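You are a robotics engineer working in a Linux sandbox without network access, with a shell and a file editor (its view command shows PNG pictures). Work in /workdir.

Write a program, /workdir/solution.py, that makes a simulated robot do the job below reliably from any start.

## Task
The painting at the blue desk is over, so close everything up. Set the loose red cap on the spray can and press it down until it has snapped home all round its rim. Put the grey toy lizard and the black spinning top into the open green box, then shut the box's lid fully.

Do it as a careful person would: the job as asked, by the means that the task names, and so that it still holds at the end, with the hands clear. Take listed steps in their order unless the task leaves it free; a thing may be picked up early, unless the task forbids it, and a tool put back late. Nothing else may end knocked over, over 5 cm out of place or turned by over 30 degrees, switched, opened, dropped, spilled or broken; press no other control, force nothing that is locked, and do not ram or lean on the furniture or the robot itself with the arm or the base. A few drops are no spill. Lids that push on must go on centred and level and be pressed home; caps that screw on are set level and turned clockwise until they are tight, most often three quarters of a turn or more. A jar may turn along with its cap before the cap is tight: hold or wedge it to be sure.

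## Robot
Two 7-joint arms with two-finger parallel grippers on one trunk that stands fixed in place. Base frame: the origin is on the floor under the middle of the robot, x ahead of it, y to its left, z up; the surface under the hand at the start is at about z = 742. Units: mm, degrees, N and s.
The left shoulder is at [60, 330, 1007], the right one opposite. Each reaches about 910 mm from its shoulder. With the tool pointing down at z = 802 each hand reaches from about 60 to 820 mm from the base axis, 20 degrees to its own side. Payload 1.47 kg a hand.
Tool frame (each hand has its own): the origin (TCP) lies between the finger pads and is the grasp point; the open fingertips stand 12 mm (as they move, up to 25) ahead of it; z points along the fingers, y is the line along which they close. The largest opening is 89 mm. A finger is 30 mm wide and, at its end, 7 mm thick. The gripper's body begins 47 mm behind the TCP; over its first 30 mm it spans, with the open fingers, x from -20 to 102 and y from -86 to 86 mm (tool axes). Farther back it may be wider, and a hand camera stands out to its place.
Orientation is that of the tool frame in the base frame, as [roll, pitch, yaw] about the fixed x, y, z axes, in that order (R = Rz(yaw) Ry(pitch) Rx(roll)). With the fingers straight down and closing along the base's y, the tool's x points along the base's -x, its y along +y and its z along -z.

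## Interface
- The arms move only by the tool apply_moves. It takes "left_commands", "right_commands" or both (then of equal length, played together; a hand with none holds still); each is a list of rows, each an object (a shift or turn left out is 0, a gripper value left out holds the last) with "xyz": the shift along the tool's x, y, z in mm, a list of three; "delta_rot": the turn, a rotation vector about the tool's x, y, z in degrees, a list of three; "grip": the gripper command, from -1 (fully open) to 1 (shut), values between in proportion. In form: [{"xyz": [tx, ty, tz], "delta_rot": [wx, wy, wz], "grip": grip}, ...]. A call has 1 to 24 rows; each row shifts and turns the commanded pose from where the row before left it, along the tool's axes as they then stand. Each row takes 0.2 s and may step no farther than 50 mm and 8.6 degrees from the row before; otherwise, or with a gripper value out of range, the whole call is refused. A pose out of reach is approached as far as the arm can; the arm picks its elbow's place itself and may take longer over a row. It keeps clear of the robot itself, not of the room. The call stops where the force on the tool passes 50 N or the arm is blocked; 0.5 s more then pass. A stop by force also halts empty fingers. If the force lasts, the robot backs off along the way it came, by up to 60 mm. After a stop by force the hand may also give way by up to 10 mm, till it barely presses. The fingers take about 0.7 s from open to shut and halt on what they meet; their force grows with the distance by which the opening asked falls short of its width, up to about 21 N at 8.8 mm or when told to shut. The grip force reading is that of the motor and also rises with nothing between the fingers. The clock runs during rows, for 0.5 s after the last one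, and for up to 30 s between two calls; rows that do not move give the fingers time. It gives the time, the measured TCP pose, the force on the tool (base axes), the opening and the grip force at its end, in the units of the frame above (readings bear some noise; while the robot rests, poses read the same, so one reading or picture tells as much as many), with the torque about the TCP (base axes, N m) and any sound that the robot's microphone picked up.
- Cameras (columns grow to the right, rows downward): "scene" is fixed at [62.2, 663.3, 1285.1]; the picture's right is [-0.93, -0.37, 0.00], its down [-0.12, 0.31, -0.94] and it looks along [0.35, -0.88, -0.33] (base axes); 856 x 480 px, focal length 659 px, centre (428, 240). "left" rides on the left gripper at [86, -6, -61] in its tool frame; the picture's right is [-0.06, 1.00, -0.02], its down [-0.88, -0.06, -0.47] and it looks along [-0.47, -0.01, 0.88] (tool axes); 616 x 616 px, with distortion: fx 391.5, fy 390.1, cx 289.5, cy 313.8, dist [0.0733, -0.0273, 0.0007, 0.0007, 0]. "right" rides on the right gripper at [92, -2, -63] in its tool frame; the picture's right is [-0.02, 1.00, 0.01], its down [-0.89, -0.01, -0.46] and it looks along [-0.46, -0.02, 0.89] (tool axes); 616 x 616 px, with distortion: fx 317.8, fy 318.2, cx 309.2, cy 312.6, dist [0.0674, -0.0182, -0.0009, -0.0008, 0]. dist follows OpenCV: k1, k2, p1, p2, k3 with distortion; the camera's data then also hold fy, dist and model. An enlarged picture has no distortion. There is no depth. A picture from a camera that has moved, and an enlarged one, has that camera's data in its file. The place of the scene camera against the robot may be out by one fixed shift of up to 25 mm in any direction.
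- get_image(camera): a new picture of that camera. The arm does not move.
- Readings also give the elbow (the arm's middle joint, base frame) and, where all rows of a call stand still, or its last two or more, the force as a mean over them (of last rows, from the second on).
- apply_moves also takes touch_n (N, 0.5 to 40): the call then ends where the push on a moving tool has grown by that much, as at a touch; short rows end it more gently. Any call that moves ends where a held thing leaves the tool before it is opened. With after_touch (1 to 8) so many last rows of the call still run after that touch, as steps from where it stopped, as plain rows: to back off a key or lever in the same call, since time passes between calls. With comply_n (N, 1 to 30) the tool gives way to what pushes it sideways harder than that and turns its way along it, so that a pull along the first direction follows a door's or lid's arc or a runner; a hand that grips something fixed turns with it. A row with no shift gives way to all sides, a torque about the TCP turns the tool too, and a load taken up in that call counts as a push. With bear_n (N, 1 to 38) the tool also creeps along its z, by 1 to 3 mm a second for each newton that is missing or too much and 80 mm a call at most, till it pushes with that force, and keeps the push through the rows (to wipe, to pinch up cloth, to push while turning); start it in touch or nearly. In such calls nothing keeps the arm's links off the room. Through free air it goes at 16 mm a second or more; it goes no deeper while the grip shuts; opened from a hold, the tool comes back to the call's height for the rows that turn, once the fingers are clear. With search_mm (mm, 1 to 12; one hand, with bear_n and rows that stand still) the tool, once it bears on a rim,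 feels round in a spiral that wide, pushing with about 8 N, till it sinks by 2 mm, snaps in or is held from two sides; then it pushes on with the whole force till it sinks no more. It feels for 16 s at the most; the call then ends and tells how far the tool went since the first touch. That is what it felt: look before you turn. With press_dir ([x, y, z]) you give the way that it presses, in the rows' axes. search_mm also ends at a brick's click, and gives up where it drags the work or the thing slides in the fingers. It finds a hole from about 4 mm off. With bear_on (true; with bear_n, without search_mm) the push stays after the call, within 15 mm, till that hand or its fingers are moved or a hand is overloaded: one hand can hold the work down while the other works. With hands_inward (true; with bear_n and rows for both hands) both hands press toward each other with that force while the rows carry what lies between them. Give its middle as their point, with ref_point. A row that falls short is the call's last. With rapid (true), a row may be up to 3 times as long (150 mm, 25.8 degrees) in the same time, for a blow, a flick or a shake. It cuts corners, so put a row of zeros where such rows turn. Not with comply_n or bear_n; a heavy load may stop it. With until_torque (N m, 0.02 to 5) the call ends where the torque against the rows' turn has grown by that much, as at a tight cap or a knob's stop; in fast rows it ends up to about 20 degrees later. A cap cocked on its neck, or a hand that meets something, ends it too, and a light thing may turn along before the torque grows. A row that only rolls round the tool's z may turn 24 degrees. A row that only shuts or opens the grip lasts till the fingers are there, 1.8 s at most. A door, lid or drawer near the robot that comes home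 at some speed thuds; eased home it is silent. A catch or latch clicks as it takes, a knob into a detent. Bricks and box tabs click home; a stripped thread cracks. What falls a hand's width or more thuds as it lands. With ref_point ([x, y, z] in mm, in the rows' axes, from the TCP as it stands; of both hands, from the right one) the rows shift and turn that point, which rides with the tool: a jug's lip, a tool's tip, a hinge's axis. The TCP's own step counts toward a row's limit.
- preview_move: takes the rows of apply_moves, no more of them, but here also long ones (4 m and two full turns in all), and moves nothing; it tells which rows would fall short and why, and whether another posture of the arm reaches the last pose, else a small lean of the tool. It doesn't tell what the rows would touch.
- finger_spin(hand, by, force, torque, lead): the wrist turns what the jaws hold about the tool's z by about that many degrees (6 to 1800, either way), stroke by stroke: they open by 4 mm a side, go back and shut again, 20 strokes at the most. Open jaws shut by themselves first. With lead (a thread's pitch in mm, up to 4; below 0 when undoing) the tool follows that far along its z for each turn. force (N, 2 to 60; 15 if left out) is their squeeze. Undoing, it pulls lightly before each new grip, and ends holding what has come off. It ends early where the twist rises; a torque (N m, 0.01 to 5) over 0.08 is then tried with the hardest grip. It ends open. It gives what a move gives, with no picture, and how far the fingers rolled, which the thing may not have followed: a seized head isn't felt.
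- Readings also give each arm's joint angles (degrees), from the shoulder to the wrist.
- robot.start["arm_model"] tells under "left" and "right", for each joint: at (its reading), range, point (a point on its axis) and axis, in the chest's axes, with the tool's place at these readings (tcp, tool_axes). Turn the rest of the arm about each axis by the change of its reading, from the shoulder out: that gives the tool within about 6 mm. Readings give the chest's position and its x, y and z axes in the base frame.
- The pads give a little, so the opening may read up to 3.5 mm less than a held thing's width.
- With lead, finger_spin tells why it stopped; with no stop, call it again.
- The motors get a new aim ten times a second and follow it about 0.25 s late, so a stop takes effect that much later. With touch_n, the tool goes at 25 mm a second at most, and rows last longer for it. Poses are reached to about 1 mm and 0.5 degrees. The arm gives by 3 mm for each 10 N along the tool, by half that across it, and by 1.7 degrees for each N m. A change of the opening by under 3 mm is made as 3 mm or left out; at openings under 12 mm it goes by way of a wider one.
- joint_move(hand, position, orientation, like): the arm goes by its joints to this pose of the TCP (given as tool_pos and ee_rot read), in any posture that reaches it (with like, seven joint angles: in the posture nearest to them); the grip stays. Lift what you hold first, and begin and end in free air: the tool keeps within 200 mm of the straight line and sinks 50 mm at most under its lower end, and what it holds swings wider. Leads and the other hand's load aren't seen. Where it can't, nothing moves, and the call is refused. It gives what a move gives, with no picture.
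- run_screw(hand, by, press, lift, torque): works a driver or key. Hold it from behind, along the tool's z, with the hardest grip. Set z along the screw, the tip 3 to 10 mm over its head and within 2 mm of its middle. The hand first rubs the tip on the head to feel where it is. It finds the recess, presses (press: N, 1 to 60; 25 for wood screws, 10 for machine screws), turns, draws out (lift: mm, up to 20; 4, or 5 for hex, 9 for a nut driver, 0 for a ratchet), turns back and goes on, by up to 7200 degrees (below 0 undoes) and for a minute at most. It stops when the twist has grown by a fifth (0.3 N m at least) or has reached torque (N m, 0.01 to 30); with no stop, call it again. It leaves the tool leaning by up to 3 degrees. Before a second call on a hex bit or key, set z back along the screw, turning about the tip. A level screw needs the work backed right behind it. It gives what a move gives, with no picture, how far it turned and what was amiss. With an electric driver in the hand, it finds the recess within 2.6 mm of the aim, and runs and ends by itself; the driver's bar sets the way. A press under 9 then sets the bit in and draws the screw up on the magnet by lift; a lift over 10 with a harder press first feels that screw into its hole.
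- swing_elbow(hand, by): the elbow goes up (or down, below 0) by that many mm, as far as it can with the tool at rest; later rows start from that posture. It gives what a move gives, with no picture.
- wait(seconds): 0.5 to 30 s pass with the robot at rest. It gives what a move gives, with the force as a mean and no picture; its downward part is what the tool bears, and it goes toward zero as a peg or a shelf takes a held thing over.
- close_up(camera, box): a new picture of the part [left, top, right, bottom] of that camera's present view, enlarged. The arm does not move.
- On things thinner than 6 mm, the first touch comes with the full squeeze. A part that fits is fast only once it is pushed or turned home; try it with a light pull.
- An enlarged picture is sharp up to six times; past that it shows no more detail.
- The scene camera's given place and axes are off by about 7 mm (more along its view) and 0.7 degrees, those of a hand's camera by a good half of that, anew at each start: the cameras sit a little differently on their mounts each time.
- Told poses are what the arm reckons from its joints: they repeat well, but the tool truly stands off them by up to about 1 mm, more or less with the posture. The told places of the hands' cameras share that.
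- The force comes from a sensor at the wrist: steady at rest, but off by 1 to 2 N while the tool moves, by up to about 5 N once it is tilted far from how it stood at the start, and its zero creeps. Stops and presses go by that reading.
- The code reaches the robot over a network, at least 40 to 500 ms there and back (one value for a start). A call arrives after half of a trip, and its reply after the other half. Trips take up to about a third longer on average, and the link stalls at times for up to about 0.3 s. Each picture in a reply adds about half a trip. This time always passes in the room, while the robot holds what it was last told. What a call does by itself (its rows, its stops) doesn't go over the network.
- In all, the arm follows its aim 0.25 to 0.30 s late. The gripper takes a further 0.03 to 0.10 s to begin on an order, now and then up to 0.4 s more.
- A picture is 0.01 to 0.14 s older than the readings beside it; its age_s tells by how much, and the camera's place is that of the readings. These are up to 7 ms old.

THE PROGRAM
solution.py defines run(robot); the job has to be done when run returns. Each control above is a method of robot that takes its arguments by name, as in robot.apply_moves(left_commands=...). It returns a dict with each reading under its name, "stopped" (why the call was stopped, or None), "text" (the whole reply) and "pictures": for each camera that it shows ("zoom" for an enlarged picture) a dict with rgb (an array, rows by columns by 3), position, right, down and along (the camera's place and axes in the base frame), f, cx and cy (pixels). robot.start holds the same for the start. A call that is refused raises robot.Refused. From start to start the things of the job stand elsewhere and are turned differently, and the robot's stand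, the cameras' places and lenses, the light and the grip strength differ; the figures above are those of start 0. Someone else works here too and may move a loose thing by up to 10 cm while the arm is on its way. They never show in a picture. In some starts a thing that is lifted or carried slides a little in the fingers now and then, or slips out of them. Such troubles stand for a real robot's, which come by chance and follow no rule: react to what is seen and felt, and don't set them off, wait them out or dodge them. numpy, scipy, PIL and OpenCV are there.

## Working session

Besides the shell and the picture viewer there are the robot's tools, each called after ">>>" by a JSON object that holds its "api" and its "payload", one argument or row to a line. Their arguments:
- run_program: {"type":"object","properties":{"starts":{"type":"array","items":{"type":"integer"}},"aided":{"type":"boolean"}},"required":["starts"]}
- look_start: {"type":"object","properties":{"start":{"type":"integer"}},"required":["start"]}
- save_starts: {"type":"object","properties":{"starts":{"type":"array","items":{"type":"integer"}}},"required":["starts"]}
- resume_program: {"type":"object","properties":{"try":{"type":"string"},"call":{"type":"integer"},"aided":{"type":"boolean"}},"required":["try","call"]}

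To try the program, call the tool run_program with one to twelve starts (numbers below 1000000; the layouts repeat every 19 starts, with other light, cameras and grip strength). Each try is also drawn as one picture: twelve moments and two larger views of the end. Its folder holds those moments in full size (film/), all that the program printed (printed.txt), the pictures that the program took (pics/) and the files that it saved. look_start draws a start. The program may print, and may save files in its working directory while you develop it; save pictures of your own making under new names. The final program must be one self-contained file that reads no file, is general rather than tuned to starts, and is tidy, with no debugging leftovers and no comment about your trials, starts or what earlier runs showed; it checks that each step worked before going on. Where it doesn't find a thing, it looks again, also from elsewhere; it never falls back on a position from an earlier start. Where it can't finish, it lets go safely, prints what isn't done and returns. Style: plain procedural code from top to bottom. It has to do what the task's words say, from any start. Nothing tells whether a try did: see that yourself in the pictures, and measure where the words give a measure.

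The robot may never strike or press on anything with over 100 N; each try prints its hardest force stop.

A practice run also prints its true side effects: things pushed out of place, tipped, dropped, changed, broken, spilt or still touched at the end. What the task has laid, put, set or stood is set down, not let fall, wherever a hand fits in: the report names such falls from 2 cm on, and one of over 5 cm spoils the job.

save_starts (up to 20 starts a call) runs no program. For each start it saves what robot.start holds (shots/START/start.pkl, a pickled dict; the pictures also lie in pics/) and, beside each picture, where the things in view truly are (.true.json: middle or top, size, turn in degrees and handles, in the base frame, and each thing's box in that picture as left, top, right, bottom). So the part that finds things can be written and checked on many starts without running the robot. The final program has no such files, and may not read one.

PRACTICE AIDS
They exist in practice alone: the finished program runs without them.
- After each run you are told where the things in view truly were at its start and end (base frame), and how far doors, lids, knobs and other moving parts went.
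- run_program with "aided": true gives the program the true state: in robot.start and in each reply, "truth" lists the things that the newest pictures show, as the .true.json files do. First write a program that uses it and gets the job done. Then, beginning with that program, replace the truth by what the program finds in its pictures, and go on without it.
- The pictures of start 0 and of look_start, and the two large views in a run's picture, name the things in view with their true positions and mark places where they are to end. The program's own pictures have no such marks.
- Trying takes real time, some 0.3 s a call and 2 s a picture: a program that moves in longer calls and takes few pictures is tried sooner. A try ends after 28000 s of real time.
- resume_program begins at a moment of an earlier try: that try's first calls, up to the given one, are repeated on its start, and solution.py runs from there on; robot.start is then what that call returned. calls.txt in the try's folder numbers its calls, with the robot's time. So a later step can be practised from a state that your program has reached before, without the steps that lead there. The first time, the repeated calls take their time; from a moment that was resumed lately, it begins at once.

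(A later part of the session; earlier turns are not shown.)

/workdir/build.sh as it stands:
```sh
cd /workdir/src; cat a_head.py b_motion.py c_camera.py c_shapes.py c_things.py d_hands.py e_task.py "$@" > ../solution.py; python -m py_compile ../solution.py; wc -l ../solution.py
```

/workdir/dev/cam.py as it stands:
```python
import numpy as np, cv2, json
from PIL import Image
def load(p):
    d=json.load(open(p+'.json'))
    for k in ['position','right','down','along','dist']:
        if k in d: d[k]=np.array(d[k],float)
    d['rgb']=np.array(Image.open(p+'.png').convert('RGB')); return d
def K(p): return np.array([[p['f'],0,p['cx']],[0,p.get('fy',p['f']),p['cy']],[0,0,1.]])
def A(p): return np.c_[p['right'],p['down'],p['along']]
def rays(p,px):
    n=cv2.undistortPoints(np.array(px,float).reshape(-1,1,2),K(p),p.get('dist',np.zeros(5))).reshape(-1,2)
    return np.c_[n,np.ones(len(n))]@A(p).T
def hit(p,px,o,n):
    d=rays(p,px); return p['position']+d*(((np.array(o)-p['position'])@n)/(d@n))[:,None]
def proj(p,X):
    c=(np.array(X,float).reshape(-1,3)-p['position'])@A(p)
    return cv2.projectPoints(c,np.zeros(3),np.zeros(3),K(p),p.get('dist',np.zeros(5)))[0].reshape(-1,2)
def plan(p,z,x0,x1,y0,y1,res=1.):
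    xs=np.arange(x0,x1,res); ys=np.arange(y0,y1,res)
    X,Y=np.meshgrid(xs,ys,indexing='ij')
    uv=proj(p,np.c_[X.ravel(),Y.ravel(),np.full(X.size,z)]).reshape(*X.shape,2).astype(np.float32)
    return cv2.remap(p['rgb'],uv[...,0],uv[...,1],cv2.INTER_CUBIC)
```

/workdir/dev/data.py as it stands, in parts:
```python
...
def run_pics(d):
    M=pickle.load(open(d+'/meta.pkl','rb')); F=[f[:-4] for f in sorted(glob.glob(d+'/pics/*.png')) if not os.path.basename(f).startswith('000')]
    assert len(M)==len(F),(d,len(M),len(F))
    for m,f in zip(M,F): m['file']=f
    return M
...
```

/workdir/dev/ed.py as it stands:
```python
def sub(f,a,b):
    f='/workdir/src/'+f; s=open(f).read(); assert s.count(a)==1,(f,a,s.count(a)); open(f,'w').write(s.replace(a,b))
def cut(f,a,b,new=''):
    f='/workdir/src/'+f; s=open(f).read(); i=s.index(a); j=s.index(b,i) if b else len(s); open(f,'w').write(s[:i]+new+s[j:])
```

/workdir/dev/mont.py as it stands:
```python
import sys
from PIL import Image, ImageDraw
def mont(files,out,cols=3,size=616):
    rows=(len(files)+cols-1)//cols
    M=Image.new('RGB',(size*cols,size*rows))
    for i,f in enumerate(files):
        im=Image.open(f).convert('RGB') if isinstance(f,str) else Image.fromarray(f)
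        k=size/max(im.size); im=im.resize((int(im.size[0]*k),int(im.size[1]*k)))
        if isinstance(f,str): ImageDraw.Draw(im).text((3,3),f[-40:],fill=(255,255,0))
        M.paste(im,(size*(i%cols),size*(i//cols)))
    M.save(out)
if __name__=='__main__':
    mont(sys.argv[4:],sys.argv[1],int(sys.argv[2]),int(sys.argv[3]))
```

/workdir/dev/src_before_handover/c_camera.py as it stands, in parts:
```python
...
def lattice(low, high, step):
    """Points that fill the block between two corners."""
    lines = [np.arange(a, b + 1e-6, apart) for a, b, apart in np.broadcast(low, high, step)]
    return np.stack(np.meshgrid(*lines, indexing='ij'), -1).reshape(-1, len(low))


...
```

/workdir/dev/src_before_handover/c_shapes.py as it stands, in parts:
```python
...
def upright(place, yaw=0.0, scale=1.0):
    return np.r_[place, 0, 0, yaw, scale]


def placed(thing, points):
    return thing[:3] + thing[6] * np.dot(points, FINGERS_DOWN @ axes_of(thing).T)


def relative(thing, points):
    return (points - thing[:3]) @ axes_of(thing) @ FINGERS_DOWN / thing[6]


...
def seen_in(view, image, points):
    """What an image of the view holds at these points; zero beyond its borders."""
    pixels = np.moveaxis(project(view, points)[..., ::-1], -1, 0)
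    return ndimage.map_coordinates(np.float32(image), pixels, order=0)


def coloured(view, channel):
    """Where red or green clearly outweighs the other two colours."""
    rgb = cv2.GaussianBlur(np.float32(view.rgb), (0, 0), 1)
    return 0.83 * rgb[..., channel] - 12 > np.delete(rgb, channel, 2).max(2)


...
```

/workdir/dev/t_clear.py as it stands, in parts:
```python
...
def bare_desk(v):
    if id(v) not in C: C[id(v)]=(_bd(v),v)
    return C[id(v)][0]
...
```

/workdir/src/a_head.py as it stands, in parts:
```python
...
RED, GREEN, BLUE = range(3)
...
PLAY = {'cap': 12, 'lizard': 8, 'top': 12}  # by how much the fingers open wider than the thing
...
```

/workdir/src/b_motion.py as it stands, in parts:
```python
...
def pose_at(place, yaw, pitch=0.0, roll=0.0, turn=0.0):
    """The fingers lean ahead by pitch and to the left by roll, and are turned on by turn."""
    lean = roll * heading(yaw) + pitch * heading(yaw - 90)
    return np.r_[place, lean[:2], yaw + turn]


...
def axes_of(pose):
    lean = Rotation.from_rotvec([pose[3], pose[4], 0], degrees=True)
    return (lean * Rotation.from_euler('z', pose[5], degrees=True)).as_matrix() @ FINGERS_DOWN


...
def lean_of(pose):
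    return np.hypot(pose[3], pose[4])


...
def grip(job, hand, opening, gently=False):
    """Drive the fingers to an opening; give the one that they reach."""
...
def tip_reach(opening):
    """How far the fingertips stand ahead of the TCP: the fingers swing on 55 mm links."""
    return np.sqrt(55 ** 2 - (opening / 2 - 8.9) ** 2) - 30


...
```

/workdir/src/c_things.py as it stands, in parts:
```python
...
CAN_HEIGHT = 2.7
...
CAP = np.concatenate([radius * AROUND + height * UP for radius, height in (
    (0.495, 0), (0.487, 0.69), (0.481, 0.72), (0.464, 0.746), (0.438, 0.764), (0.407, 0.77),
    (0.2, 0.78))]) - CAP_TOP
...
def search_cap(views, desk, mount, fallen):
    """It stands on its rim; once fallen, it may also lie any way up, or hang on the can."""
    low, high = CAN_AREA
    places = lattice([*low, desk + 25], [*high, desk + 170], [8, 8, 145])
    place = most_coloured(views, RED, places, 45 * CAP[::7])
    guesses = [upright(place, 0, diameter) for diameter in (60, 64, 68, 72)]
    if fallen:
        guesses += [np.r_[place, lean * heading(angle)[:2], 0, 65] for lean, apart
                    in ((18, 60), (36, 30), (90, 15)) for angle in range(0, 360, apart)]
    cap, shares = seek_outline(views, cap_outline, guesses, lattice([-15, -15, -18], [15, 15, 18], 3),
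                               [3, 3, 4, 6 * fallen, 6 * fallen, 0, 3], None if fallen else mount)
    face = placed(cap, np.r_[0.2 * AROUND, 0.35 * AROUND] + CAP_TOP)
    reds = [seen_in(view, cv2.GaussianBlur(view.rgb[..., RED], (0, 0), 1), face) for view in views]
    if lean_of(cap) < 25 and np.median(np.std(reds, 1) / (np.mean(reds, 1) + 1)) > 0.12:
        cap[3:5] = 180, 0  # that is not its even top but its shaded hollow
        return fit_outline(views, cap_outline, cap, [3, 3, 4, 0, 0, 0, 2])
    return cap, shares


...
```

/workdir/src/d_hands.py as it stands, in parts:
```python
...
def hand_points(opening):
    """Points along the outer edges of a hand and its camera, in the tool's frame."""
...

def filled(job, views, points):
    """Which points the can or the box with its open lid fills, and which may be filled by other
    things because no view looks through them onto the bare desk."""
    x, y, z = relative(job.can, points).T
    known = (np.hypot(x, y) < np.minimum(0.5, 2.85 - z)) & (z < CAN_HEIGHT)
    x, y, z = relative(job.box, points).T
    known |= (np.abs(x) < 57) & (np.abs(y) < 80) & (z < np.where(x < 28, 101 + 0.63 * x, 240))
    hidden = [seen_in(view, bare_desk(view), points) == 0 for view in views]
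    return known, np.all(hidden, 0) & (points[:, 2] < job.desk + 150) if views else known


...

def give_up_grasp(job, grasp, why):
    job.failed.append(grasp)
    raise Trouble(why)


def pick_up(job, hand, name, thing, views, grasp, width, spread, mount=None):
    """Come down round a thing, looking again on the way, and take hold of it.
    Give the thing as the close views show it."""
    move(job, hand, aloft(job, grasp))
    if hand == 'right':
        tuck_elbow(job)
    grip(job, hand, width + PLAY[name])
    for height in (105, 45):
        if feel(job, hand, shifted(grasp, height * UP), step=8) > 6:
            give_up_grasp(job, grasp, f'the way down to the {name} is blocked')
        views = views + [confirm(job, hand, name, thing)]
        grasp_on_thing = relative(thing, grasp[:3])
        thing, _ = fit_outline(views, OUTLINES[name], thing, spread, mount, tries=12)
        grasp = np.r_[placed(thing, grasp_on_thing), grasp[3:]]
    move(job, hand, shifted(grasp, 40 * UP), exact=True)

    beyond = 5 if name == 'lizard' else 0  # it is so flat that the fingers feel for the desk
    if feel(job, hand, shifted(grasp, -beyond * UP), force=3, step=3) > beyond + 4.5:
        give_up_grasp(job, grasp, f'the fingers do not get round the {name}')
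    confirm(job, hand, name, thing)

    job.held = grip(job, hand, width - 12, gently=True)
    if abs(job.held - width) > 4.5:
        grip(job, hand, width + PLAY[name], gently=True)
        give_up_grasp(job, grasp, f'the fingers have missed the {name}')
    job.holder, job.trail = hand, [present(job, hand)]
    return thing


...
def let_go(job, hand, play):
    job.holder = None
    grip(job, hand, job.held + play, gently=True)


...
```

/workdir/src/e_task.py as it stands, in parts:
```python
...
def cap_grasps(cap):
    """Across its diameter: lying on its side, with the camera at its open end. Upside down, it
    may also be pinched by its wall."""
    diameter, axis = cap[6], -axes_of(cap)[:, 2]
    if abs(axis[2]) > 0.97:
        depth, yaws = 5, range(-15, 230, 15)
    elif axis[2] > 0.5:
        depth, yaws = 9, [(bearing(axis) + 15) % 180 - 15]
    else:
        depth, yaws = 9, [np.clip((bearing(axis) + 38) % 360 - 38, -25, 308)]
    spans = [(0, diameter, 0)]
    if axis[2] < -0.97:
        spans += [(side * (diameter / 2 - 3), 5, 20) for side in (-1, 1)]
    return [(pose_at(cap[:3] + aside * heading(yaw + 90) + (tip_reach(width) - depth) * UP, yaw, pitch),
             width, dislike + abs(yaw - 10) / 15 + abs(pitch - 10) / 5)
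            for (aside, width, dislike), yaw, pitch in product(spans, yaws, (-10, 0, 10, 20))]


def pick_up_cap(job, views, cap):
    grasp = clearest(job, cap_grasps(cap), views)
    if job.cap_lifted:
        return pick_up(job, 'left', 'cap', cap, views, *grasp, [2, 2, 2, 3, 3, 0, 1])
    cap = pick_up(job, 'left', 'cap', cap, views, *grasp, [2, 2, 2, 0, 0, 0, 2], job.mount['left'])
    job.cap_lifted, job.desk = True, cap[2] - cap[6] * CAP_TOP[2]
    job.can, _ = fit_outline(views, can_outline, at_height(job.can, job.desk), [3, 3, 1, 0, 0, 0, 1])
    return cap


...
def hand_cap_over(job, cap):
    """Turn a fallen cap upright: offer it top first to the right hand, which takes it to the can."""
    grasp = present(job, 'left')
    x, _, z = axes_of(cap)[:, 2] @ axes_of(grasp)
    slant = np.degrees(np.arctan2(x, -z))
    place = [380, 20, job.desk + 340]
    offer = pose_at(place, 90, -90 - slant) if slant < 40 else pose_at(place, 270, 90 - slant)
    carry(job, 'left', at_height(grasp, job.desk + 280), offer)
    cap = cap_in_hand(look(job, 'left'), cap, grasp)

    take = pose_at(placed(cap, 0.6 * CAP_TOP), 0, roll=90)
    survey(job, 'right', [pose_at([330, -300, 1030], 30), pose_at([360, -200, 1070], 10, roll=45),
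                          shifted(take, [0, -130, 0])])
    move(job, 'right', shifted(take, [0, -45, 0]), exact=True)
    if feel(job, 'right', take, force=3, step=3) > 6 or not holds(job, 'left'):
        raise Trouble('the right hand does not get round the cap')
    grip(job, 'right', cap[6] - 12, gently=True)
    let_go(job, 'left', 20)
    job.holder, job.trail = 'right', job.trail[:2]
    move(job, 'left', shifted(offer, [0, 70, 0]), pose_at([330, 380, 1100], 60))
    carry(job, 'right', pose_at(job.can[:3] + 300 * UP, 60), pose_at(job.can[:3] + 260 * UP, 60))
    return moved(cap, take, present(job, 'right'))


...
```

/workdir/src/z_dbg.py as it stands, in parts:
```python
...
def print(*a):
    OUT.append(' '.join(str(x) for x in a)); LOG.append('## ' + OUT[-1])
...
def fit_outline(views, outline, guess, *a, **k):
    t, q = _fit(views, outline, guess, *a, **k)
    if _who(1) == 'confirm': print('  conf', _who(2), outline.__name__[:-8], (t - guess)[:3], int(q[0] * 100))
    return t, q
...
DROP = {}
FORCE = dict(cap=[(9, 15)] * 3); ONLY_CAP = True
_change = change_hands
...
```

```bash
cd /workdir/dev && cat t_clear2.py capsets.py data.py base.py
```

```text
from capsets import *
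import functools
def true_room(T,desk,P):
    D=T['spray can']['size'][2]/2.7
    q=P-np.r_[T['spray can']['centre'][:2],desk]; rad=np.interp(q[:,2]/D,[0,2.22,2.36,2.5,2.52,2.7],[.5,.5,.38,.24,.125,.125])*D
    dc=np.maximum(np.hypot(q[:,0],q[:,1])-rad,q[:,2]-2.7*D)
    b=T['green parts box']; x,y,z=relative(upright(np.r_[b['centre'][:2],desk],b['yaw']+90),P).T; x=x-2.5
    db=np.maximum.reduce([x-52,-57-x,abs(y)-79,z-np.clip(65+(x+56)*.63,65,118)]); dl=np.maximum.reduce([abs(x-50)-6,abs(y)-79,z-235])
    f=T['spool feeder']; x,y,z=relative(upright(np.r_[f['centre'][:2],desk],f['yaw']+90),P).T; a=f['size'][1]/2
    df=np.maximum.reduce([-x-a-10,abs(y)-f['size'][0]/2,z-140]); dd=np.maximum(abs(y)-f['size'][0]/2,np.hypot(x,(z-128)*a/125)-a)
    c=T['open printer preheat button']['centre']; x,y,z=relative(upright(np.r_[c[:2],desk],f['yaw']+90),P).T
    dp=np.maximum.reduce([-x-8,x-30,-y-25,z-45])
    return np.array([dc,db,dl,df,dd,dp]).min(1)
rng=np.random.default_rng(1); done=set(); R=[]
_bd=bare_desk; C={}
def bare_desk(v):
    if id(v) not in C: C[id(v)]=(_bd(v),v)
    return C[id(v)][0]
if len(sys.argv)>1: exec(sys.argv[1])
for d,V,t,m,mount in capsets('0[12][0-9]*',1) if 0 else [x for p in('01[6-9]*','022*') for x in capsets(p,1)]:
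    key=int(d.split('start')[1])%19
    if key in done or t['tilt']>5: continue
    T=run_pics('../runs/'+d)[-1]['truth']; T={**T,**V[-1].truth}
    if 'spool feeder' not in T or 'open printer preheat button' not in T: continue
    done.add(key); D=t['size'][0]; desk=T['spray can']['foot_top_z'][0]; b=T['green parts box']
    job=SimpleNamespace(can=upright(np.r_[T['spray can']['centre'][:2],desk],0,D),box=upright(np.r_[b['centre'][:2],desk]+2.5*heading(b['yaw']+90),b['yaw']+90),desk=desk,failed=[])
    n=0
    while n<13:
        c=np.r_[job.can[:2]+rng.uniform(-170,170,2),desk+.39*D] if n else np.array(t['centre'])
        if c[0]<250 or true_room(T,desk,c+D/2*AROUND).min()<0: continue
        cap=np.r_[c,180*(n%2),0,0,D]; G=cap_grasps(cap)
        corner=np.r_[c[:2]-200,desk]; P=lattice(corner,corner+[400,400,300],5); k,h=filled(job,V,P)
        B=np.reshape([k,h,h&(P[:,0]>310),h&(P[:,0]>c[0]-60)],(4,81,81,-1))
        rooms=[5*(ndimage.distance_transform_edt(~b)-ndimage.distance_transform_edt(b)) for b in B]; F=[]
        for pose,w,dis in G:
            H=pose[:3]+hand_points(w+12)@axes_of(pose).T
            F.append((true_room(T,desk,H).min(),dis,w,np.float16([ndimage.map_coordinates(r,(H-corner).T/5,order=1,cval=99) for r in rooms])))
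        R.append((0 if n==0 else 1+n%2,[np.array(x) for x in zip(*F)]))
        n+=1
pickle.dump(R,open('clear.pkl','wb'))
from data import *
def capsets(pat,most=3):
    for d in sorted(glob.glob('../runs/'+pat)):
        M=run_pics(d); seen=[]
        for i,m in enumerate(M):
            if m['tag']=='cap_the_can' and (i==0 or M[i-1]['tag']!='cap_the_can') and i+5<len(M):
                t=M[i+5]['truth']['lid']; key=(round(t['centre'][0]/8),round(t['centre'][1]/8),t['tilt'])
                if seen.count(key)>=(most if t['tilt']>5 else 1): continue
                seen.append(key); mount=M[min(i+6,len(M)-1)]['mount']
                yield d[8:],[view(x,mount) for x in M[i:i+6]],t,M[i],mount
import sys,glob,pickle,os,json,time; sys.path.insert(0,'/workdir/dev')
import numpy as np, cv2
from cam import load
from mont import mont
np.set_printoptions(precision=1,suppress=True,linewidth=200)
def run_pics(d):
    M=pickle.load(open(d+'/meta.pkl','rb')); F=[f[:-4] for f in sorted(glob.glob(d+'/pics/*.png')) if not os.path.basename(f).startswith('000')]
    assert len(M)==len(F),(d,len(M),len(F))
    for m,f in zip(M,F): m['file']=f
    return M
DEBUG=True
for f in sorted(glob.glob('/workdir/src/[abcde]_*.py')):
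    if 'truth' not in f and 'task0' not in f: exec(compile(open(f).read(),f,'exec'))
def soften(errors, scale): return np.sign(errors) * scale * np.sqrt(np.log1p((errors / scale) ** 2))
from scipy.optimize import least_squares
_C={}
def view(m,mount=np.zeros(6)):
    f=m['file']+'.view'
    if os.path.exists(f): v=pickle.load(open(f,'rb'))
    else:
        v=view_of(load(m['file']),m['pose'],mount); pickle.dump(v,open(f,'wb'))
    v.pose=true_pose(m,v); remount(v,mount); v.opening=m['width']; v.tag=m['tag']; v.truth=m['truth']; return v
def draw(v,dashes,k=2,size=260,im=None,col=None):
    im=cv2.resize(v.rgb,None,fx=k,fy=k,interpolation=cv2.INTER_CUBIC); im=np.uint8((im/255.)**.7*255)
    q=project(v,dashes.mean(1))*k+(k-1)/2
    for a,g in zip(q,gaps(v,dashes)): cv2.circle(im,tuple(int(x*16) for x in a),20,(0,255,0) if abs(g)<1 else (255,0,255),-1,cv2.LINE_AA,4)
    c=((q.min(0)+q.max(0))/2).astype(int).clip(size,616*k-size)
    return im[c[1]-size:c[1]+size,c[0]-size:c[0]+size].copy()

def true_pose(m,v):
    st=m['file'].split('_start')[1].split('/')[0]; h=m['hand']
    if int(m['file'].split('runs/')[1][:3])>15: return m['pose']
    if (st,h) not in _C:
        S=pickle.load(open(f'/workdir/shots/{st}/start.pkl','rb')); p=S['pictures'][h]
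        R=Rotation.from_euler('xyz',S[h+'_ee_rot'],degrees=True).as_matrix(); A=np.c_[p['right'],p['down'],p['along']]
        _C[st,h]=(np.subtract(S[h+'_tool_pos'],p['position'])@A,A.T@R)
    t,R=_C[st,h]
    return present(SimpleNamespace(read={h+'_tool_pos':v.told_place+v.told_axes@t,h+'_ee_rot':Rotation.from_matrix(v.told_axes@R).as_euler('xyz',degrees=True)}),h)
import numpy as np, cv2, pickle, time
from scipy.spatial.transform import Rotation as Rot
S={}
def note(r):
    S.update({k:v for k,v in r.items() if k not in('pictures',)})
    return r
def pose(h):
    return np.array(S[h+'_tool_pos'],float), Rot.from_euler('xyz',S[h+'_ee_rot'],degrees=True).as_matrix()
def down(yaw=0,pitch=0,roll=0):
    # pitch>0: fingers lean forward (away from camera)
    return (Rot.from_euler('z',yaw,degrees=True)*Rot.from_euler('y',-pitch,degrees=True)*Rot.from_euler('x',roll,degrees=True)).as_matrix()@np.diag([-1.,1,-1])
def rows_to(p0,R0,p1,R1,step=40,turn=8,grip=None):
    rv=Rot.from_matrix(R0.T@R1).as_rotvec(degrees=True)
    n=int(max(1,np.ceil(np.linalg.norm(p1-p0)/step),np.ceil(np.linalg.norm(rv)/turn)))
    out=[];R=R0
    for i in range(n):
        r={'xyz':(R.T@(p1-p0)/n).tolist(),'delta_rot':(rv/n).tolist()}
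        if grip is not None: r['grip']=grip
        out.append(r); R=R@Rot.from_rotvec(rv/n,degrees=True).as_matrix()
    return out
def go(robot,h,p,R=None,step=40,turn=8,grip=None,**kw):
    p0,R0=pose(h)
    if R is None: R=R0
    rows=rows_to(p0,R0,np.array(p,float),R,step,turn,grip)
    for i in range(0,len(rows),24):
        r=note(robot.apply_moves(**{h+'_commands':rows[i:i+24]},**kw))
        if r['stopped']: break
    q,Q=pose(h)
    print('go',h,np.round(p,1),'->',q,'rot err',round(np.degrees(Rot.from_matrix(Q.T@R).magnitude()),2),(r['stopped'] or '')[:70],S[h+'_wrist_force'],S[h+'_joint angles'],r.get('heard',''))
    return r
def grip(robot,h,g):
    r=note(robot.apply_moves(**{h+'_commands':[{'grip':g}]}))
    print('grip',h,g,S[h+'_grip_width'],S[h+'_grasp_force'],S[h+'_wrist_force'],r['stopped'])
    return r
def thing(r,name):
    return [t for t in (r['truth']['things'] if isinstance(r['truth'],dict) else r['truth']) if t['name']==name]
def tip(w): return 12+np.sqrt(55**2-(w/2-8.9)**2)-42.04
def gcmd(w): return float(np.clip(1-2*w/88.7,-1,1))
def extra(r): return [l for l in r['text'].split('\n') if not l.startswith(('left_','right_','chest','clock','left joints','right joints'))]
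def allthings(robot,cams=('scene','left','right')):
    T={}
    for c in cams:
        for t in robot.get_image(camera=c)['truth']: T.setdefault(t['name'],t)
    return T
def rel(robot,h,d,still=0,n=1,**kw):
    p,R=pose(h)
    return note(robot.apply_moves(**{h+'_commands':[{'xyz':(R.T@np.array(d,float)/n).tolist()}]*n+[{}]*still},**kw))
def short(r,name):
    return [(t['centre'],t.get('tilt'),t.get('yaw'),t.get('foot_top_z'),t.get('now')) for t in thing(r,name)]
```

```bash
cd /workdir/dev && export OMP_NUM_THREADS=1 && cat > /tmp/e1.py <<'EOF'
from ed import *
cut('d_hands.py','def filled(','def give_up_grasp','''def in_can_or_box(job, points):
    x, y, z = relative(job.can, points).T
    can = (np.hypot(x, y) < np.minimum(0.5, 2.85 - z)) & (z < CAN_HEIGHT)
    x, y, z = relative(job.box, points).T
    return can | (np.abs(x) < 57) & (np.abs(y) < 80) & (z < np.where(x < 28, 101 + 0.63 * x, 240))


def clearest(job, grasps, views=()):
    """Of grasps (pose, width, dislike), one that has not failed and keeps the hand away from the
    can, the box, and the places beyond through which no view looks onto the bare desk."""
    corner = np.r_[grasps[0][0][:2] - 200, job.desk]
    steps = lattice([0, 0, 0], [400, 400, 300], 5)
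    hidden = (steps[:, 0] > 140) & (steps[:, 2] < 150) & bool(views)
    for view in views:
        hidden &= seen_in(view, bare_desk(view), corner + steps) == 0
    dangers = []
    for block, margin, weight in ((in_can_or_box(job, corner + steps), 12, 8), (hidden, 20, 2.7)):
        block = block.reshape(81, 81, -1)
        room = 5 * (ndimage.distance_transform_edt(~block) - ndimage.distance_transform_edt(block))
        dangers.append(weight * np.maximum(margin - room, 0))

    def cost(grasp):
        pose, width, dislike = grasp
        cells = (pose[:3] + hand_points(width + 12) @ axes_of(pose).T - corner).T / 5
        near = sum(np.linalg.norm(ndimage.map_coordinates(danger, cells, order=1))
                   for danger in dangers)
        failed = sum(np.exp(-np.sum(((pose - other) / [8, 8, 8, 12, 12, 25]) ** 2))
                     for other in job.failed)
        return dislike + near + 100 * failed

    return min(grasps, key=cost)[:2]


''')
sub('e_task.py','''    grip(job, 'right', cap[6] - 12, gently=True)
    let_go(job, 'left', 20)
    job.holder, job.trail = 'right', job.trail[:2]
''','''    held = grip(job, 'right', cap[6] - 12, gently=True)
    let_go(job, 'left', 20)
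    job.holder, job.held, job.trail = 'right', held, job.trail[:2]
''')
EOF
python /tmp/e1.py 2>&1 || (cp /tmp/e1.py . && python e1.py && rm e1.py); time python t_clear.py
```

```text
Traceback (most recent call last):
  File "/tmp/e1.py", line 1, in <module>
    from ed import *
ModuleNotFoundError: No module named 'ed'
(14, 15, 20, 6) (7, 0, 0, 14) (12, 0, 10, 13) (13, 15, 10, 17) (15, 15, 10, 24) (8, 15, -10, 13) (9, 15, 20, 22) (17, -15, 20, 23) (18, 15, 10, 20) (0, 45, 0, 3) (1, 15, 20, 29) (2, 120, 10, 17) (3, 30, 0, 12) (4, 15, 10, 19) (5, -15, 20, 28) 
0 15 chosen free 1.0 >5 0.93 any free 1.0 [] pinch 0.0
1 60 chosen free 0.88 >5 0.75 any free 0.95 [0 0 0 3 0 1] pinch 0.0
2 60 chosen free 0.98 >5 0.93 any free 0.98 [] pinch 0.53
real	1m14.572s
user	1m4.614s
sys	0m9.782s
```

```bash
cd /workdir/dev && python sm.py 017; python sm.py 018; python sm.py 022; sed -n '/def hand_points/,/def give_up/p' old_hands.py
```

```text
017_start12 Fcap100 Fcan84 G(473,212 y15 l10 w69) cap100 cap96 f17.2 <<the fingers do not get round the cap>>
   Fcap100 Fcan83 G(473,212 y-15 l20 w69) cap100 cap100 f25.1 <<the fingers do not get round the cap>>
   Fcap100 Fcan81 G(473,213 y105 l0 w69) cap97 cap90 cap85 can79 can43 held(0.9 0.5 -0.8 0.1 -0 94) f9.8 p-1.7snap cap88 h9.2 cap88 Fbox89 box81 c0 Fliz87 G(719,-379 y114 l0 w40) liz80 liz0 <<the lizard is not where it should be>>
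   Fbox86 box77 c0 Fliz89 G(690,-432 y112 l0 w40) liz78 liz72 f5.0 liz56 <<the fingers have missed the lizard>>
   Fbox90 box81 c0 Fliz89 G(696,-452 y112 l0 w40) liz76 liz63 f4.1 liz57 box84 box80 c7 Fbox92 box80 c7 Ftop80 G(699,-243 y75 l10 w50) top86 top84 top74 box80 f7.6 box82 c31 Fbox92 f22.0 p-3.6click box80 <<Done: th>>
017_start13 Fcap100 Fcan86 G(421,152 y0 l10 w69) cap100 cap100 cap98 can74 can47! held(-0.1 0.1 -1.4 -0.1 0.3 92) f11.2 p-6.3snap cap90 h8.8 cap93 Fbox89 box78 c0 Fliz80 G(653,-401 y92 l0 w40) liz72 liz67 f4.0 liz60 box78 f2.9 box80 c8 Fbox88 box78 c7 Ftop79 G(620,-267 y75 l10 w50) top90! top75 top61 box75 f7.4 box78 c30 Fbox89 f18.8 p-4.7click box82 <<Done: th>>
017_start15 Fcap97 Fcan83 G(371,201 y120 l10 w64) cap91 cap96 cap78 <<stopped in row 8 (left hand): the held thing left the tool; the commanded pose is now the >>
   Fcap100 Fcan81 G(435,3 y75 l0 w65) cap88! f42.3 <<the way down to the cap is blocked>>
   Fcap95 Fcan84 G(435,3 y60 l20 w65) f47.3 <<the way down to the cap is blocked>>
   Fcap100 Fcan83 G(435,3 y30 l10 w65) cap67 cap42! cap29 <<the cap is not where it should be>>
   Fcap97 Fcan85 G(435,2 y15 l20 w65) cap95 cap83 cap61 can72 can49 held(-0.9 0.1 -1.2 -1.8 1.6 73) f41.6 <<the cap does not go down over the can>>
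   Fcap97 Fcan83 G(435,3 y30 l10 w64) f23.6 <<the way down to the cap is blocked>>
   Fcap100 Fcan82 G(435,3 y90 l20 w65) cap97! f57.1 <<the way down to the cap is blocked>>
   <<Not done>>
017_start7 Fcap100 Fcan86 G(401,129 y90 l0 w69) cap95 cap92 cap83 can83 can45 held(0.8 0.6 2.4 0.1 -0.2 79) f11.3 p-2.6snap cap95 h8.2 cap97! Fbox85 box77 c0 Fliz86 G(667,-374 y98 l0 w40) liz80! liz66 f4.4 liz56 box81 f8.2 <<the way into the box is blocked>>
   <<stopped in row 7 (right hand): the held thing left the tool; the commanded pose is now the>>
   Fbox83 box75 c11 Fbox81 box78 c11 Ftop70 G(670,-244 y75 l10 w50) top84! top75 top63 box75 f19.4 box77 c28 Fbox78 f20.0 p-5.7click box83 <<Done: th>>
017_start8 Fcap100 Fcan83 G(389,127 y105 l10 w67) cap100 cap94 cap90 can78 can44 held(-2.4 -1.2 4 0.4 -0.9 98) f10.9 p-1.7snap cap93 h9.2 cap95 Fbox74 box72 c0 Fliz87 G(672,-376 y102 l0 w40) liz79 liz71 f3.9 liz2 <<the lizard is not where it should be>>
   Fbox77 box74 c0 Fliz83 G(719,-294 y102 l0 w40) liz75 liz74 f4.4 liz62 <<stopped in row 18 (right hand): the held thing left the tool; the commanded pose is now th>>
   Fbox75 box76 c0 Fliz82(t180) G(442,-322 y154 l0 w40) liz86 liz60 liz55! box80 box74 c12 Fbox70 box75 c11 Ftop77 G(625,-254 y75 l10 w50) top84! top75 top53! box74 f6.8 box71 c33 Fbox72 f21.0 p-3.8click box77 <<Done: th>>
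017_start9 Fcap100 Fcan89 G(418,136 y15 l10 w61) cap100 cap100 cap98 can78 can46 held(0.3 0 -1.3 -0.1 0.1 98) f10.1 p-6.3snap cap97 h9.0 cap95 Fbox84 box82 c0 Fliz85 G(667,-371 y100 l0 w40) liz80! liz61 f6.2 liz42 <<the fingers have missed the lizard>>
   Fbox90 box85 c0 Fliz83 G(671,-392 y100 l0 w40) liz76! liz71 f4.1 liz58 <<stopped in row 7 (right hand): the held thing left the tool; the commanded pose is now the>>
   Fbox77 box86 c0 Fliz54 G(770,-515 y64 l4 w15) liz9 <<the lizard is not where it should be>>
   Fbox86 box80 c0 Fliz47 G(771,-515 y64 l4 w15) liz10 <<the lizard is not where it should be>>
   <<Not done>>
018_start15 Fcap100 Fcan83 G(371,201 y120 l10 w64) cap91 cap96 cap79 can43! held(-0.5 0.3 -0.5 0.3 0.1 93) f9.9 p-3.3snap cap77! h8.7 cap93! Fbox85 box84 c0 Fliz87 G(616,-424 y92 l0 w40) liz91 liz3 <<the lizard is not where it should be>>
   Fbox84 box84 c0 Fliz84 G(617,-515 y94 l0 w40) liz82 liz73 f4.3 liz63 box73 f2.6 box85 c7 Fbox87 box82 c7 Ftop81 G(633,-303 y75 l10 w50) top85! top73 top65 box74 f6.2 box82 c30 Fbox85 f20.4 p-4.0click box86 <<Done: th>>
018_start17 Fcap100 Fcan81 G(402,185 y-15 l10 w67) cap100 cap100 cap96 can44! held(1.1 -1 -1.1 -0.1 0.4 98) f9.9 p-1.0snap cap90 h9.1 cap90 Fbox78 box75 c0 Fliz87 G(635,-378 y110 l0 w40) liz76 liz72 f3.4 liz7 <<the lizard is not where it should be>>
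   Fbox80 box80 c0 Fliz90 G(646,-433 y108 l0 w40) liz73 liz75 f11.0 <<the fingers do not get round the lizard>>
   Fbox75 box80 c0 Fliz89 G(654,-453 y108 l0 w40) liz71 liz68 f3.4 liz63 box55 box78 c8 Fbox76 box80 c8 Ftop70 G(641,-241 y75 l10 w50) top80! top75 top50 box70 f8.0 box74 c29 Fbox75 f19.8 p-5.9click box76 <<Done: th>>
018_start18 Fcap100 Fcan87 G(405,87 y15 l0 w62) cap100 cap100 cap100 can46 held(0.7 -1.1 -0.7 -0.4 0.3 91) f9.9 p-8.5snap cap95 h9.0 cap90 Fbox78 box77 c0 Fliz88 G(652,-453 y94 l0 w40) liz79 liz76 f3.8 liz60 box75 box77 c8 Fbox85 box74 c8 Ftop81 G(658,-322 y75 l10 w50) top86! top71 top61 box75 f10.1 box75 c28 Fbox84 f20.3 p-4.6click box81 <<Done: th>>
018_start9 Fcap100 Fcan87 G(419,136 y15 l10 w61) cap100 cap100 cap98 can45 held(1.2 0 -1.2 -0.2 -0.3 93) f10.4 p-2.4snap cap95 h9.0 cap95 Fbox81 box84 c0 Fliz86 G(667,-371 y100 l0 w40) liz79! liz62 f6.1 liz2! <<the lizard is not where it should be>>
   Fbox90 box81 c0 Fliz84 G(718,-359 y100 l0 w40) liz82! liz63! f5.1 liz50 <<stopped in row 5 (right hand): the held thing left the tool; the commanded pose is now the>>
   Fbox85 box85 c0 Fliz53 G(768,-515 y62 l3 w15) liz10 <<the lizard is not where it should be>>
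   Fbox91 box83 c0 Fliz47 G(771,-515 y64 l4 w15) liz8 <<the lizard is not where it should be>>
   <<Not done>>
022_start23 Fcap100 Fcan76 G(391,82 y45 l10 w61) cap97 cap100 cap98 forced <<SLIP>>
   Fcap57(t180) G(440,-41 y225 l10 w61) cap78! f27.1 <<the way down to the cap is blocked>>
   Fcap64(t180) G(438,-40 y225 l20 w64) cap34! f5.5 cap42! <<stopped in row 1 (left hand): the force on the tool passed its limit at 51 N (the readings>>
   Fcap59(t180) G(438,-41 y30 l10 w63) cap42 f36.3 <<the way down to the cap is blocked>>
   Fcap62(t180) G(439,-42 y225 l10 w61) cap58 f40.6 <<the way down to the cap is blocked>>
   <<Not done>>
022_start24 Fcap100 Fcan88 G(480,130 y-15 l20 w68) cap100 cap100 cap98 forced <<SLIP>>
   Fcap100(t180) Fcan88 G(380,29 y195 l20 w5) cap93 cap78 f26.4 <<the fingers do not get round the cap>>
   Fcap97(t180) Fcan88 G(387,31 y180 l20 w5) cap89! f5.0 cap80 f43.0 <<the fingers do not get round the cap>>
   Fcap97(t180) Fcan91 G(395,30 y165 l20 w5) cap93 f10.4 <<the way down to the cap is blocked>>
   Fcap97(t180) Fcan85 G(409,21 y135 l0 w5) cap93 cap78 cap54 held(0.8 0.7 -0.5 -0.2 -3.8 74) can34! held(-0.1 -0.4 -2.2 -1.7 -0.4 90) f10.7 p-2.5snap cap0 <<the cap is not where it should be>>
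   Fcap31(t92) <<the cap is not found>>
   Fcap31(t95) <<the cap is not found>>
   <<Not done>>
022_start27 Fcap100 Fcan82 G(389,127 y105 l10 w67) cap100 cap94 cap82 forced <<SLIP>>
   Fcap100(t180) Fcan82 G(439,44 y0 l20 w5) cap100 cap96 cap86 <<the fingers have missed the cap>>
   Fcap100(t180) Fcan80 G(446,46 y-15 l20 w5) cap95! cap88 f26.6 <<the fingers do not get round the cap>>
   Fcap97(t180) Fcan85 G(431,46 y15 l20 w5) cap95! cap90 cap81 <<the fingers have missed the cap>>
   Fcap97(t180) Fcan85 G(440,51 y0 l20 w5) cap100 cap94 f25.5 <<the fingers do not get round the cap>>
   Fcap100(t180) Fcan81 G(442,21 y15 l10 w67) cap91! cap97 f9.0 <<the fingers do not get round the cap>>
   Fcap100(t180) Fcan83 G(442,21 y15 l10 w67) cap90 f24.9 <<the way down to the cap is blocked>>
   Fcap97(t180) Fcan86 G(426,48 y30 l10 w5) cap89 cap91 cap86 held(-1.5 -0.9 -0.1 2.7 4 73) can39 held(1.2 -0.2 -4 0.4 -2 94) f10.3 p-1.5snap cap9 <<the cap is not where it should be>>
   Fcap22(t93) <<the cap is not found>>
   Fcap32(t83) <<the cap is not found>>
   <<Not done>>
022_start31 Fcap100 Fcan79 G(473,212 y15 l10 w69) cap100 cap98 f19.6 <<the fingers do not get round the cap>>
   Fcap100 Fcan81 G(473,211 y225 l10 w69) cap85 cap77 cap68 forced <<SLIP>>
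   Fcap100 Fcan79 G(501,187 y0 l20 w69) cap100 cap90 cap98 forced <<SLIP>>
   Fcap95 Fcan81 G(495,142 y90 l10 w69) cap100 f37.8 <<the way down to the cap is blocked>>
   Fcap83 Fcan81 G(495,142 y-15 l10 w69) cap100 cap100 f30.6 <<the fingers do not get round the cap>>
   Fcap100 Fcan77 G(495,142 y225 l10 w69) cap93 f43.0 <<the way down to the cap is blocked>>
   Fcap97 Fcan76 G(495,142 y-15 l10 w69) cap100 f19.7 <<the way down to the cap is blocked>>
   <<Not done>>
def hand_points(opening):
    """Points on the outside of a hand, in the tool's frame."""
    tip, half = tip_reach(opening), opening / 2
    side = np.array([(16, half + 8, tip - 5), (16, half + 15, tip - 40), (21, 52, -52), (21, 18, -49),
                     (8, 58.5 + 0.65 * half, tip - 78), (32, 50, -140), (56, 18, -90), (56, 18, -130),
                     (32, 32, -195), (36, 36, -250)])
    points = np.r_[side, side * [-1, 1, 1], [(72, 20, -66), (110, 20, -58), (110, 20, -95)]]
    return np.r_[points, points * [1, -1, 1]]


def clearest(job, grasps, views=()):
    """Of grasps (pose, width, dislike), one that leaves room round the hand and has not failed.
    With views, room is only where one of them looks through onto the bare desk."""
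    margins = np.concatenate([margin * AROUND[::6] for margin in (4, 10, 17)])
    bare = [bare_desk(view) for view in views]

    def cost(grasp):
        pose, width, dislike = grasp
        points = pose[:3] + hand_points(width + 10) @ axes_of(pose).T + margins[:, None]
        low = points[points[..., 2] < job.desk + 200]
        hidden = [seen_in(view, image, low) == 0 for view, image in zip(views, bare)]
        x, y, z = relative(job.can, points).T
        taken = (np.hypot(x, y) < 0.55) & (z < CAN_HEIGHT)
        x, y, z = relative(job.box, points).T
        taken |= (np.abs(x) < 60) & (np.abs(y) < 82) & (z < np.where(x < 15, 110, 250))
        failed = sum(np.exp(-np.sum(((pose - other) / [8, 8, 8, 12, 12, 25]) ** 2))
                     for other in job.failed)
        return dislike + np.all(hidden, 0).sum() + 3 * taken.sum() + 100 * failed

    return min(grasps, key=cost)[:2]


def give_up_grasp(job, grasp, why):
```

```bash
cd /workdir/dev && export OMP_NUM_THREADS=1 && cat > e1.py <<'EOF'
from ed import *
cut('e_task.py','    spans = [(0, diameter, 0)]','def pick_up_cap','''    spans = [(0, diameter, 0)]
    if axis[2] < -0.97:
        spans += [(side * (diameter / 2 - 3), 7, 20) for side in (-1, 1)]
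    grasps = []
    for (aside, width, dislike), yaw, pitch in product(spans, yaws, (-10, 0, 10, 20)):
        place = placed(upright(cap[:3], yaw), [-pitch / 6, aside, tip_reach(width) - depth])
        awkward = abs(yaw - 10) / 15 + abs(pitch - 10) / 5
        grasps.append((pose_at(place, yaw, pitch), width, dislike + awkward))
    return grasps


''')
sub('d_hands.py','''    grip(job, hand, width + PLAY[name])
    for height''','''    opening = max(width + PLAY[name], 25)
    grip(job, hand, opening)
    for height''')
sub('d_hands.py','''        grip(job, hand, width + PLAY[name], gently=True)''','''        grip(job, hand, opening, gently=True)''')
sub('c_things.py','''        return fit_outline(views, cap_outline, cap, [3, 3, 4, 0, 0, 0, 2])
    return cap, shares
''','''        cap, shares = fit_outline(views, cap_outline, cap, [3, 3, 4, 0, 0, 0, 2])
    red = [seen_in(view, coloured(view, RED), placed(cap, 0.7 * CAP)).mean() for view in views]
    if DEBUG: print(np.int32(100*np.array(red)))
    return cap, np.minimum(shares, red)
''')
EOF
python e1.py; python t_cap.py '02[12]*'
```

```text
[100 100 100 100 100 100]
[100 100 100 100 100 100]
021_start20 0 [-0.7 -0.1  0.8] 0 -0.4 [100 100 100 100 100 100] 7 [-0.8 -0.1  1.1  0. ]
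[100 100  73  85  99 100]
021_start20 90 [-0.9 -0.3 -1.6] 89 -0.6 [ 96 100  72  77  90 100] 7
[  0   0   0   0  67 100]
[  0   0   0   0  64 100]
021_start20 0 [-0.1 -0.6 -5.1] 180 -0.0 [ 0  0  0  0 22 79] 8 [ -0.2  -0.9  -7.5 180. ]
[100 100 100 100 100  80]
[100 100 100 100 100  80]
021_start22 0 [-0.  -0.1 -0.6] 1 -0.2 [100 100 100 100  83  78] 8 [-0.3 -0.2  0.1  0. ]
[100 100 100 100  91  64]
[100 100 100 100  92  65]
021_start22 0 [-0.6 -0.3 -0.1] 0 -0.3 [100  89 100 100  88  64] 8 [-0.1 -0.6  0.5  0. ]
[100 100  96  98  99  99]
021_start22 44 [ 0.2  0.4 -0.1] 43 -0.4 [95 95 96 96 99 99] 8
[100 100 100 100  90  96]
[100 100 100 100  90  96]
022_start23 0 [0.3 1.  0.7] 0 -0.3 [100 100 100  95  70  95] 7 [0.3 1.  0.8 0. ]
[100 100 100 100 100 100]
[100 100 100 100 100 100]
022_start24 0 [-0.2  0.3  0.5] 1 0.3 [100 100 100 100 100  97] 8 [-0.2  0.3  0.8  0. ]
[ 60 100 100  96  99 100]
022_start24 180 [ 0.1 -0.1 -3.6] 180 -0.3 [ 60  97 100  96  99  94] 8
[100 100 100  96 100 100]
022_start24 180 [ 0.3 -0.8 -4.4] 180 -0.3 [ 97  97  95  91 100  82] 8
[  0   0  37  58 100   0]
022_start24 1 [   0.7  615.1 -167.7] 180 6.2 [ 0  0 37 58 18  0] 8
[100 100 100 100  90  82]
[100 100 100 100  90  82]
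022_start27 0 [0.  0.  0.3] 0 -0.6 [100 100 100 100  90  80] 7 [-0.  -0.   0.5  0. ]
[100 100 100 100  97  89]
022_start27 180 [ 0.3  0.2 -1.4] 180 -0.6 [100 100  95  92  52  80] 7
[100 100 100 100 100  93]
022_start27 180 [-0.1 -1.1 -3.4] 180 -1.0 [100 100  97 100 100  85] 8
[100 100 100 100  96  94]
022_start27 180 [-0.3 -0.2 -1.6] 180 -0.7 [ 95 100  95  97  71  85] 7
[100 100 100 100 100  90]
022_start27 180 [ 0.3 -0.4 -3. ] 180 -0.9 [100 100  97 100 100  73] 7
[  0  47  11   6 100   0]
022_start27 2 [  10.6  747.9 -148.4] 28 -2.7 [ 0 24 11  6 29  0] 7
[0 0 0 0 0 0]
022_start27 1 [ -15.5  707.2 -183.7] 93 -3.8 [0 0 0 0 0 0] 7
[100 100 100 100 100  95]
[100 100 100 100 100  96]
022_start31 0 [-0.3 -0.   0.7] 1 0.4 [100 100 100  84  77  88] 8 [-0.4 -0.   1.1  0. ]
[100 100 100  97 100 100]
[100 100 100  97 100 100]
022_start31 0 [ 0.2 -0.4 -0. ] 0 0.7 [100 100 100  77 100  83] 8 [ 0.  -0.3  0.4  0. ]
[100 100  60  46  92 100]
[100 100  61  46  93 100]
022_start31 0 [-0.1 -0.9  0.1] 0 0.6 [97 95 60 46 76 92] 8 [-0.3 -0.7  0.7  0. ]
```

```bash
cd /workdir/dev && export OMP_NUM_THREADS=1 && cat > e1.py <<'EOF'
from ed import *
sub('c_things.py','''    if lean_of(cap) < 25 and np.median(np.std(reds, 1) / (np.mean(reds, 1) + 1)) > 0.12:
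''','''    uneven = np.std(reds, 1) / (np.mean(reds, 1) + 1)
    if lean_of(cap) < 25 and np.median(uneven[np.argsort(shares)[-3:]]) > 0.12:
''')
EOF
python e1.py; cat > t_cap23.py <<'EOF'
from data import *
M=run_pics('../runs/022_start23')
for i,m in enumerate(M):
    if m['tag']=='cap_the_can' and M[i-1]['tag']!='cap_the_can' and i:
        mount=M[-1]['mount']; V=[view(x,mount) for x in M[i:i+6]]; c,q=search_cap(V,m['desk'],mount,True); print(c,np.int32(100*q))
EOF
python t_cap23.py
```

```text
[22 25 34 17  0  0]
[440.  -41.9 781.4 180.    0.    0.   61.9] [22 25 34 17  0  0]
[34 19 27 16  0  0]
[438.9 -40.7 806.4 180.    0.    0.   64.9] [34 19 27 16  0  0]
[25 17 40 15  0  0]
[438.6 -41.4 777.8 180.    0.    0.   63.4] [25 17 40 15  0  0]
[17 25 20 30  4  0]
[439.3 -42.3 769.4 180.    0.    0.   61.1] [17 25 20 30  4  0]
[32 19 26 17  0  0]
[439.6 -40.9 803.3 180.    0.    0.   64.2] [32 19 26 17  0  0]
[12 17 38 17  0  0]
[443.1 -41.1 761.3 180.    0.    0.   56.8] [12 17 38 17  0  0]
[14 27 14 28  0  0]
[441.6 -42.2 762.6 180.    0.    0.   60.1] [14 27 14 28  0  0]
[25 16 41 15  0  0]
[439.  -41.9 778.3 180.    0.    0.   63.1] [25 16 41 15  0  0]
[14 17 42 14  0  0]
[441.5 -41.8 764.  180.    0.    0.   59.6] [14 17 38 14  0  0]
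```

```bash
cd /workdir/dev && export OMP_NUM_THREADS=1 && cat > e1.py <<'EOF'
from ed import *
sub('c_things.py','''    if DEBUG: print(np.int32(100*np.array(red)))
    return cap, np.minimum(shares, red)
''','''    return cap, shares * red
''')
sub('z_dbg.py',"FORCE = dict(cap=[(9, 15)] * 3); ONLY_CAP = True","FORCE = dict(cap=[(5, 15)] * 2); ONLY_CAP = True")
EOF
python e1.py; bash ../build.sh z_dbg.py
```

```text
1155 ../solution.py
```

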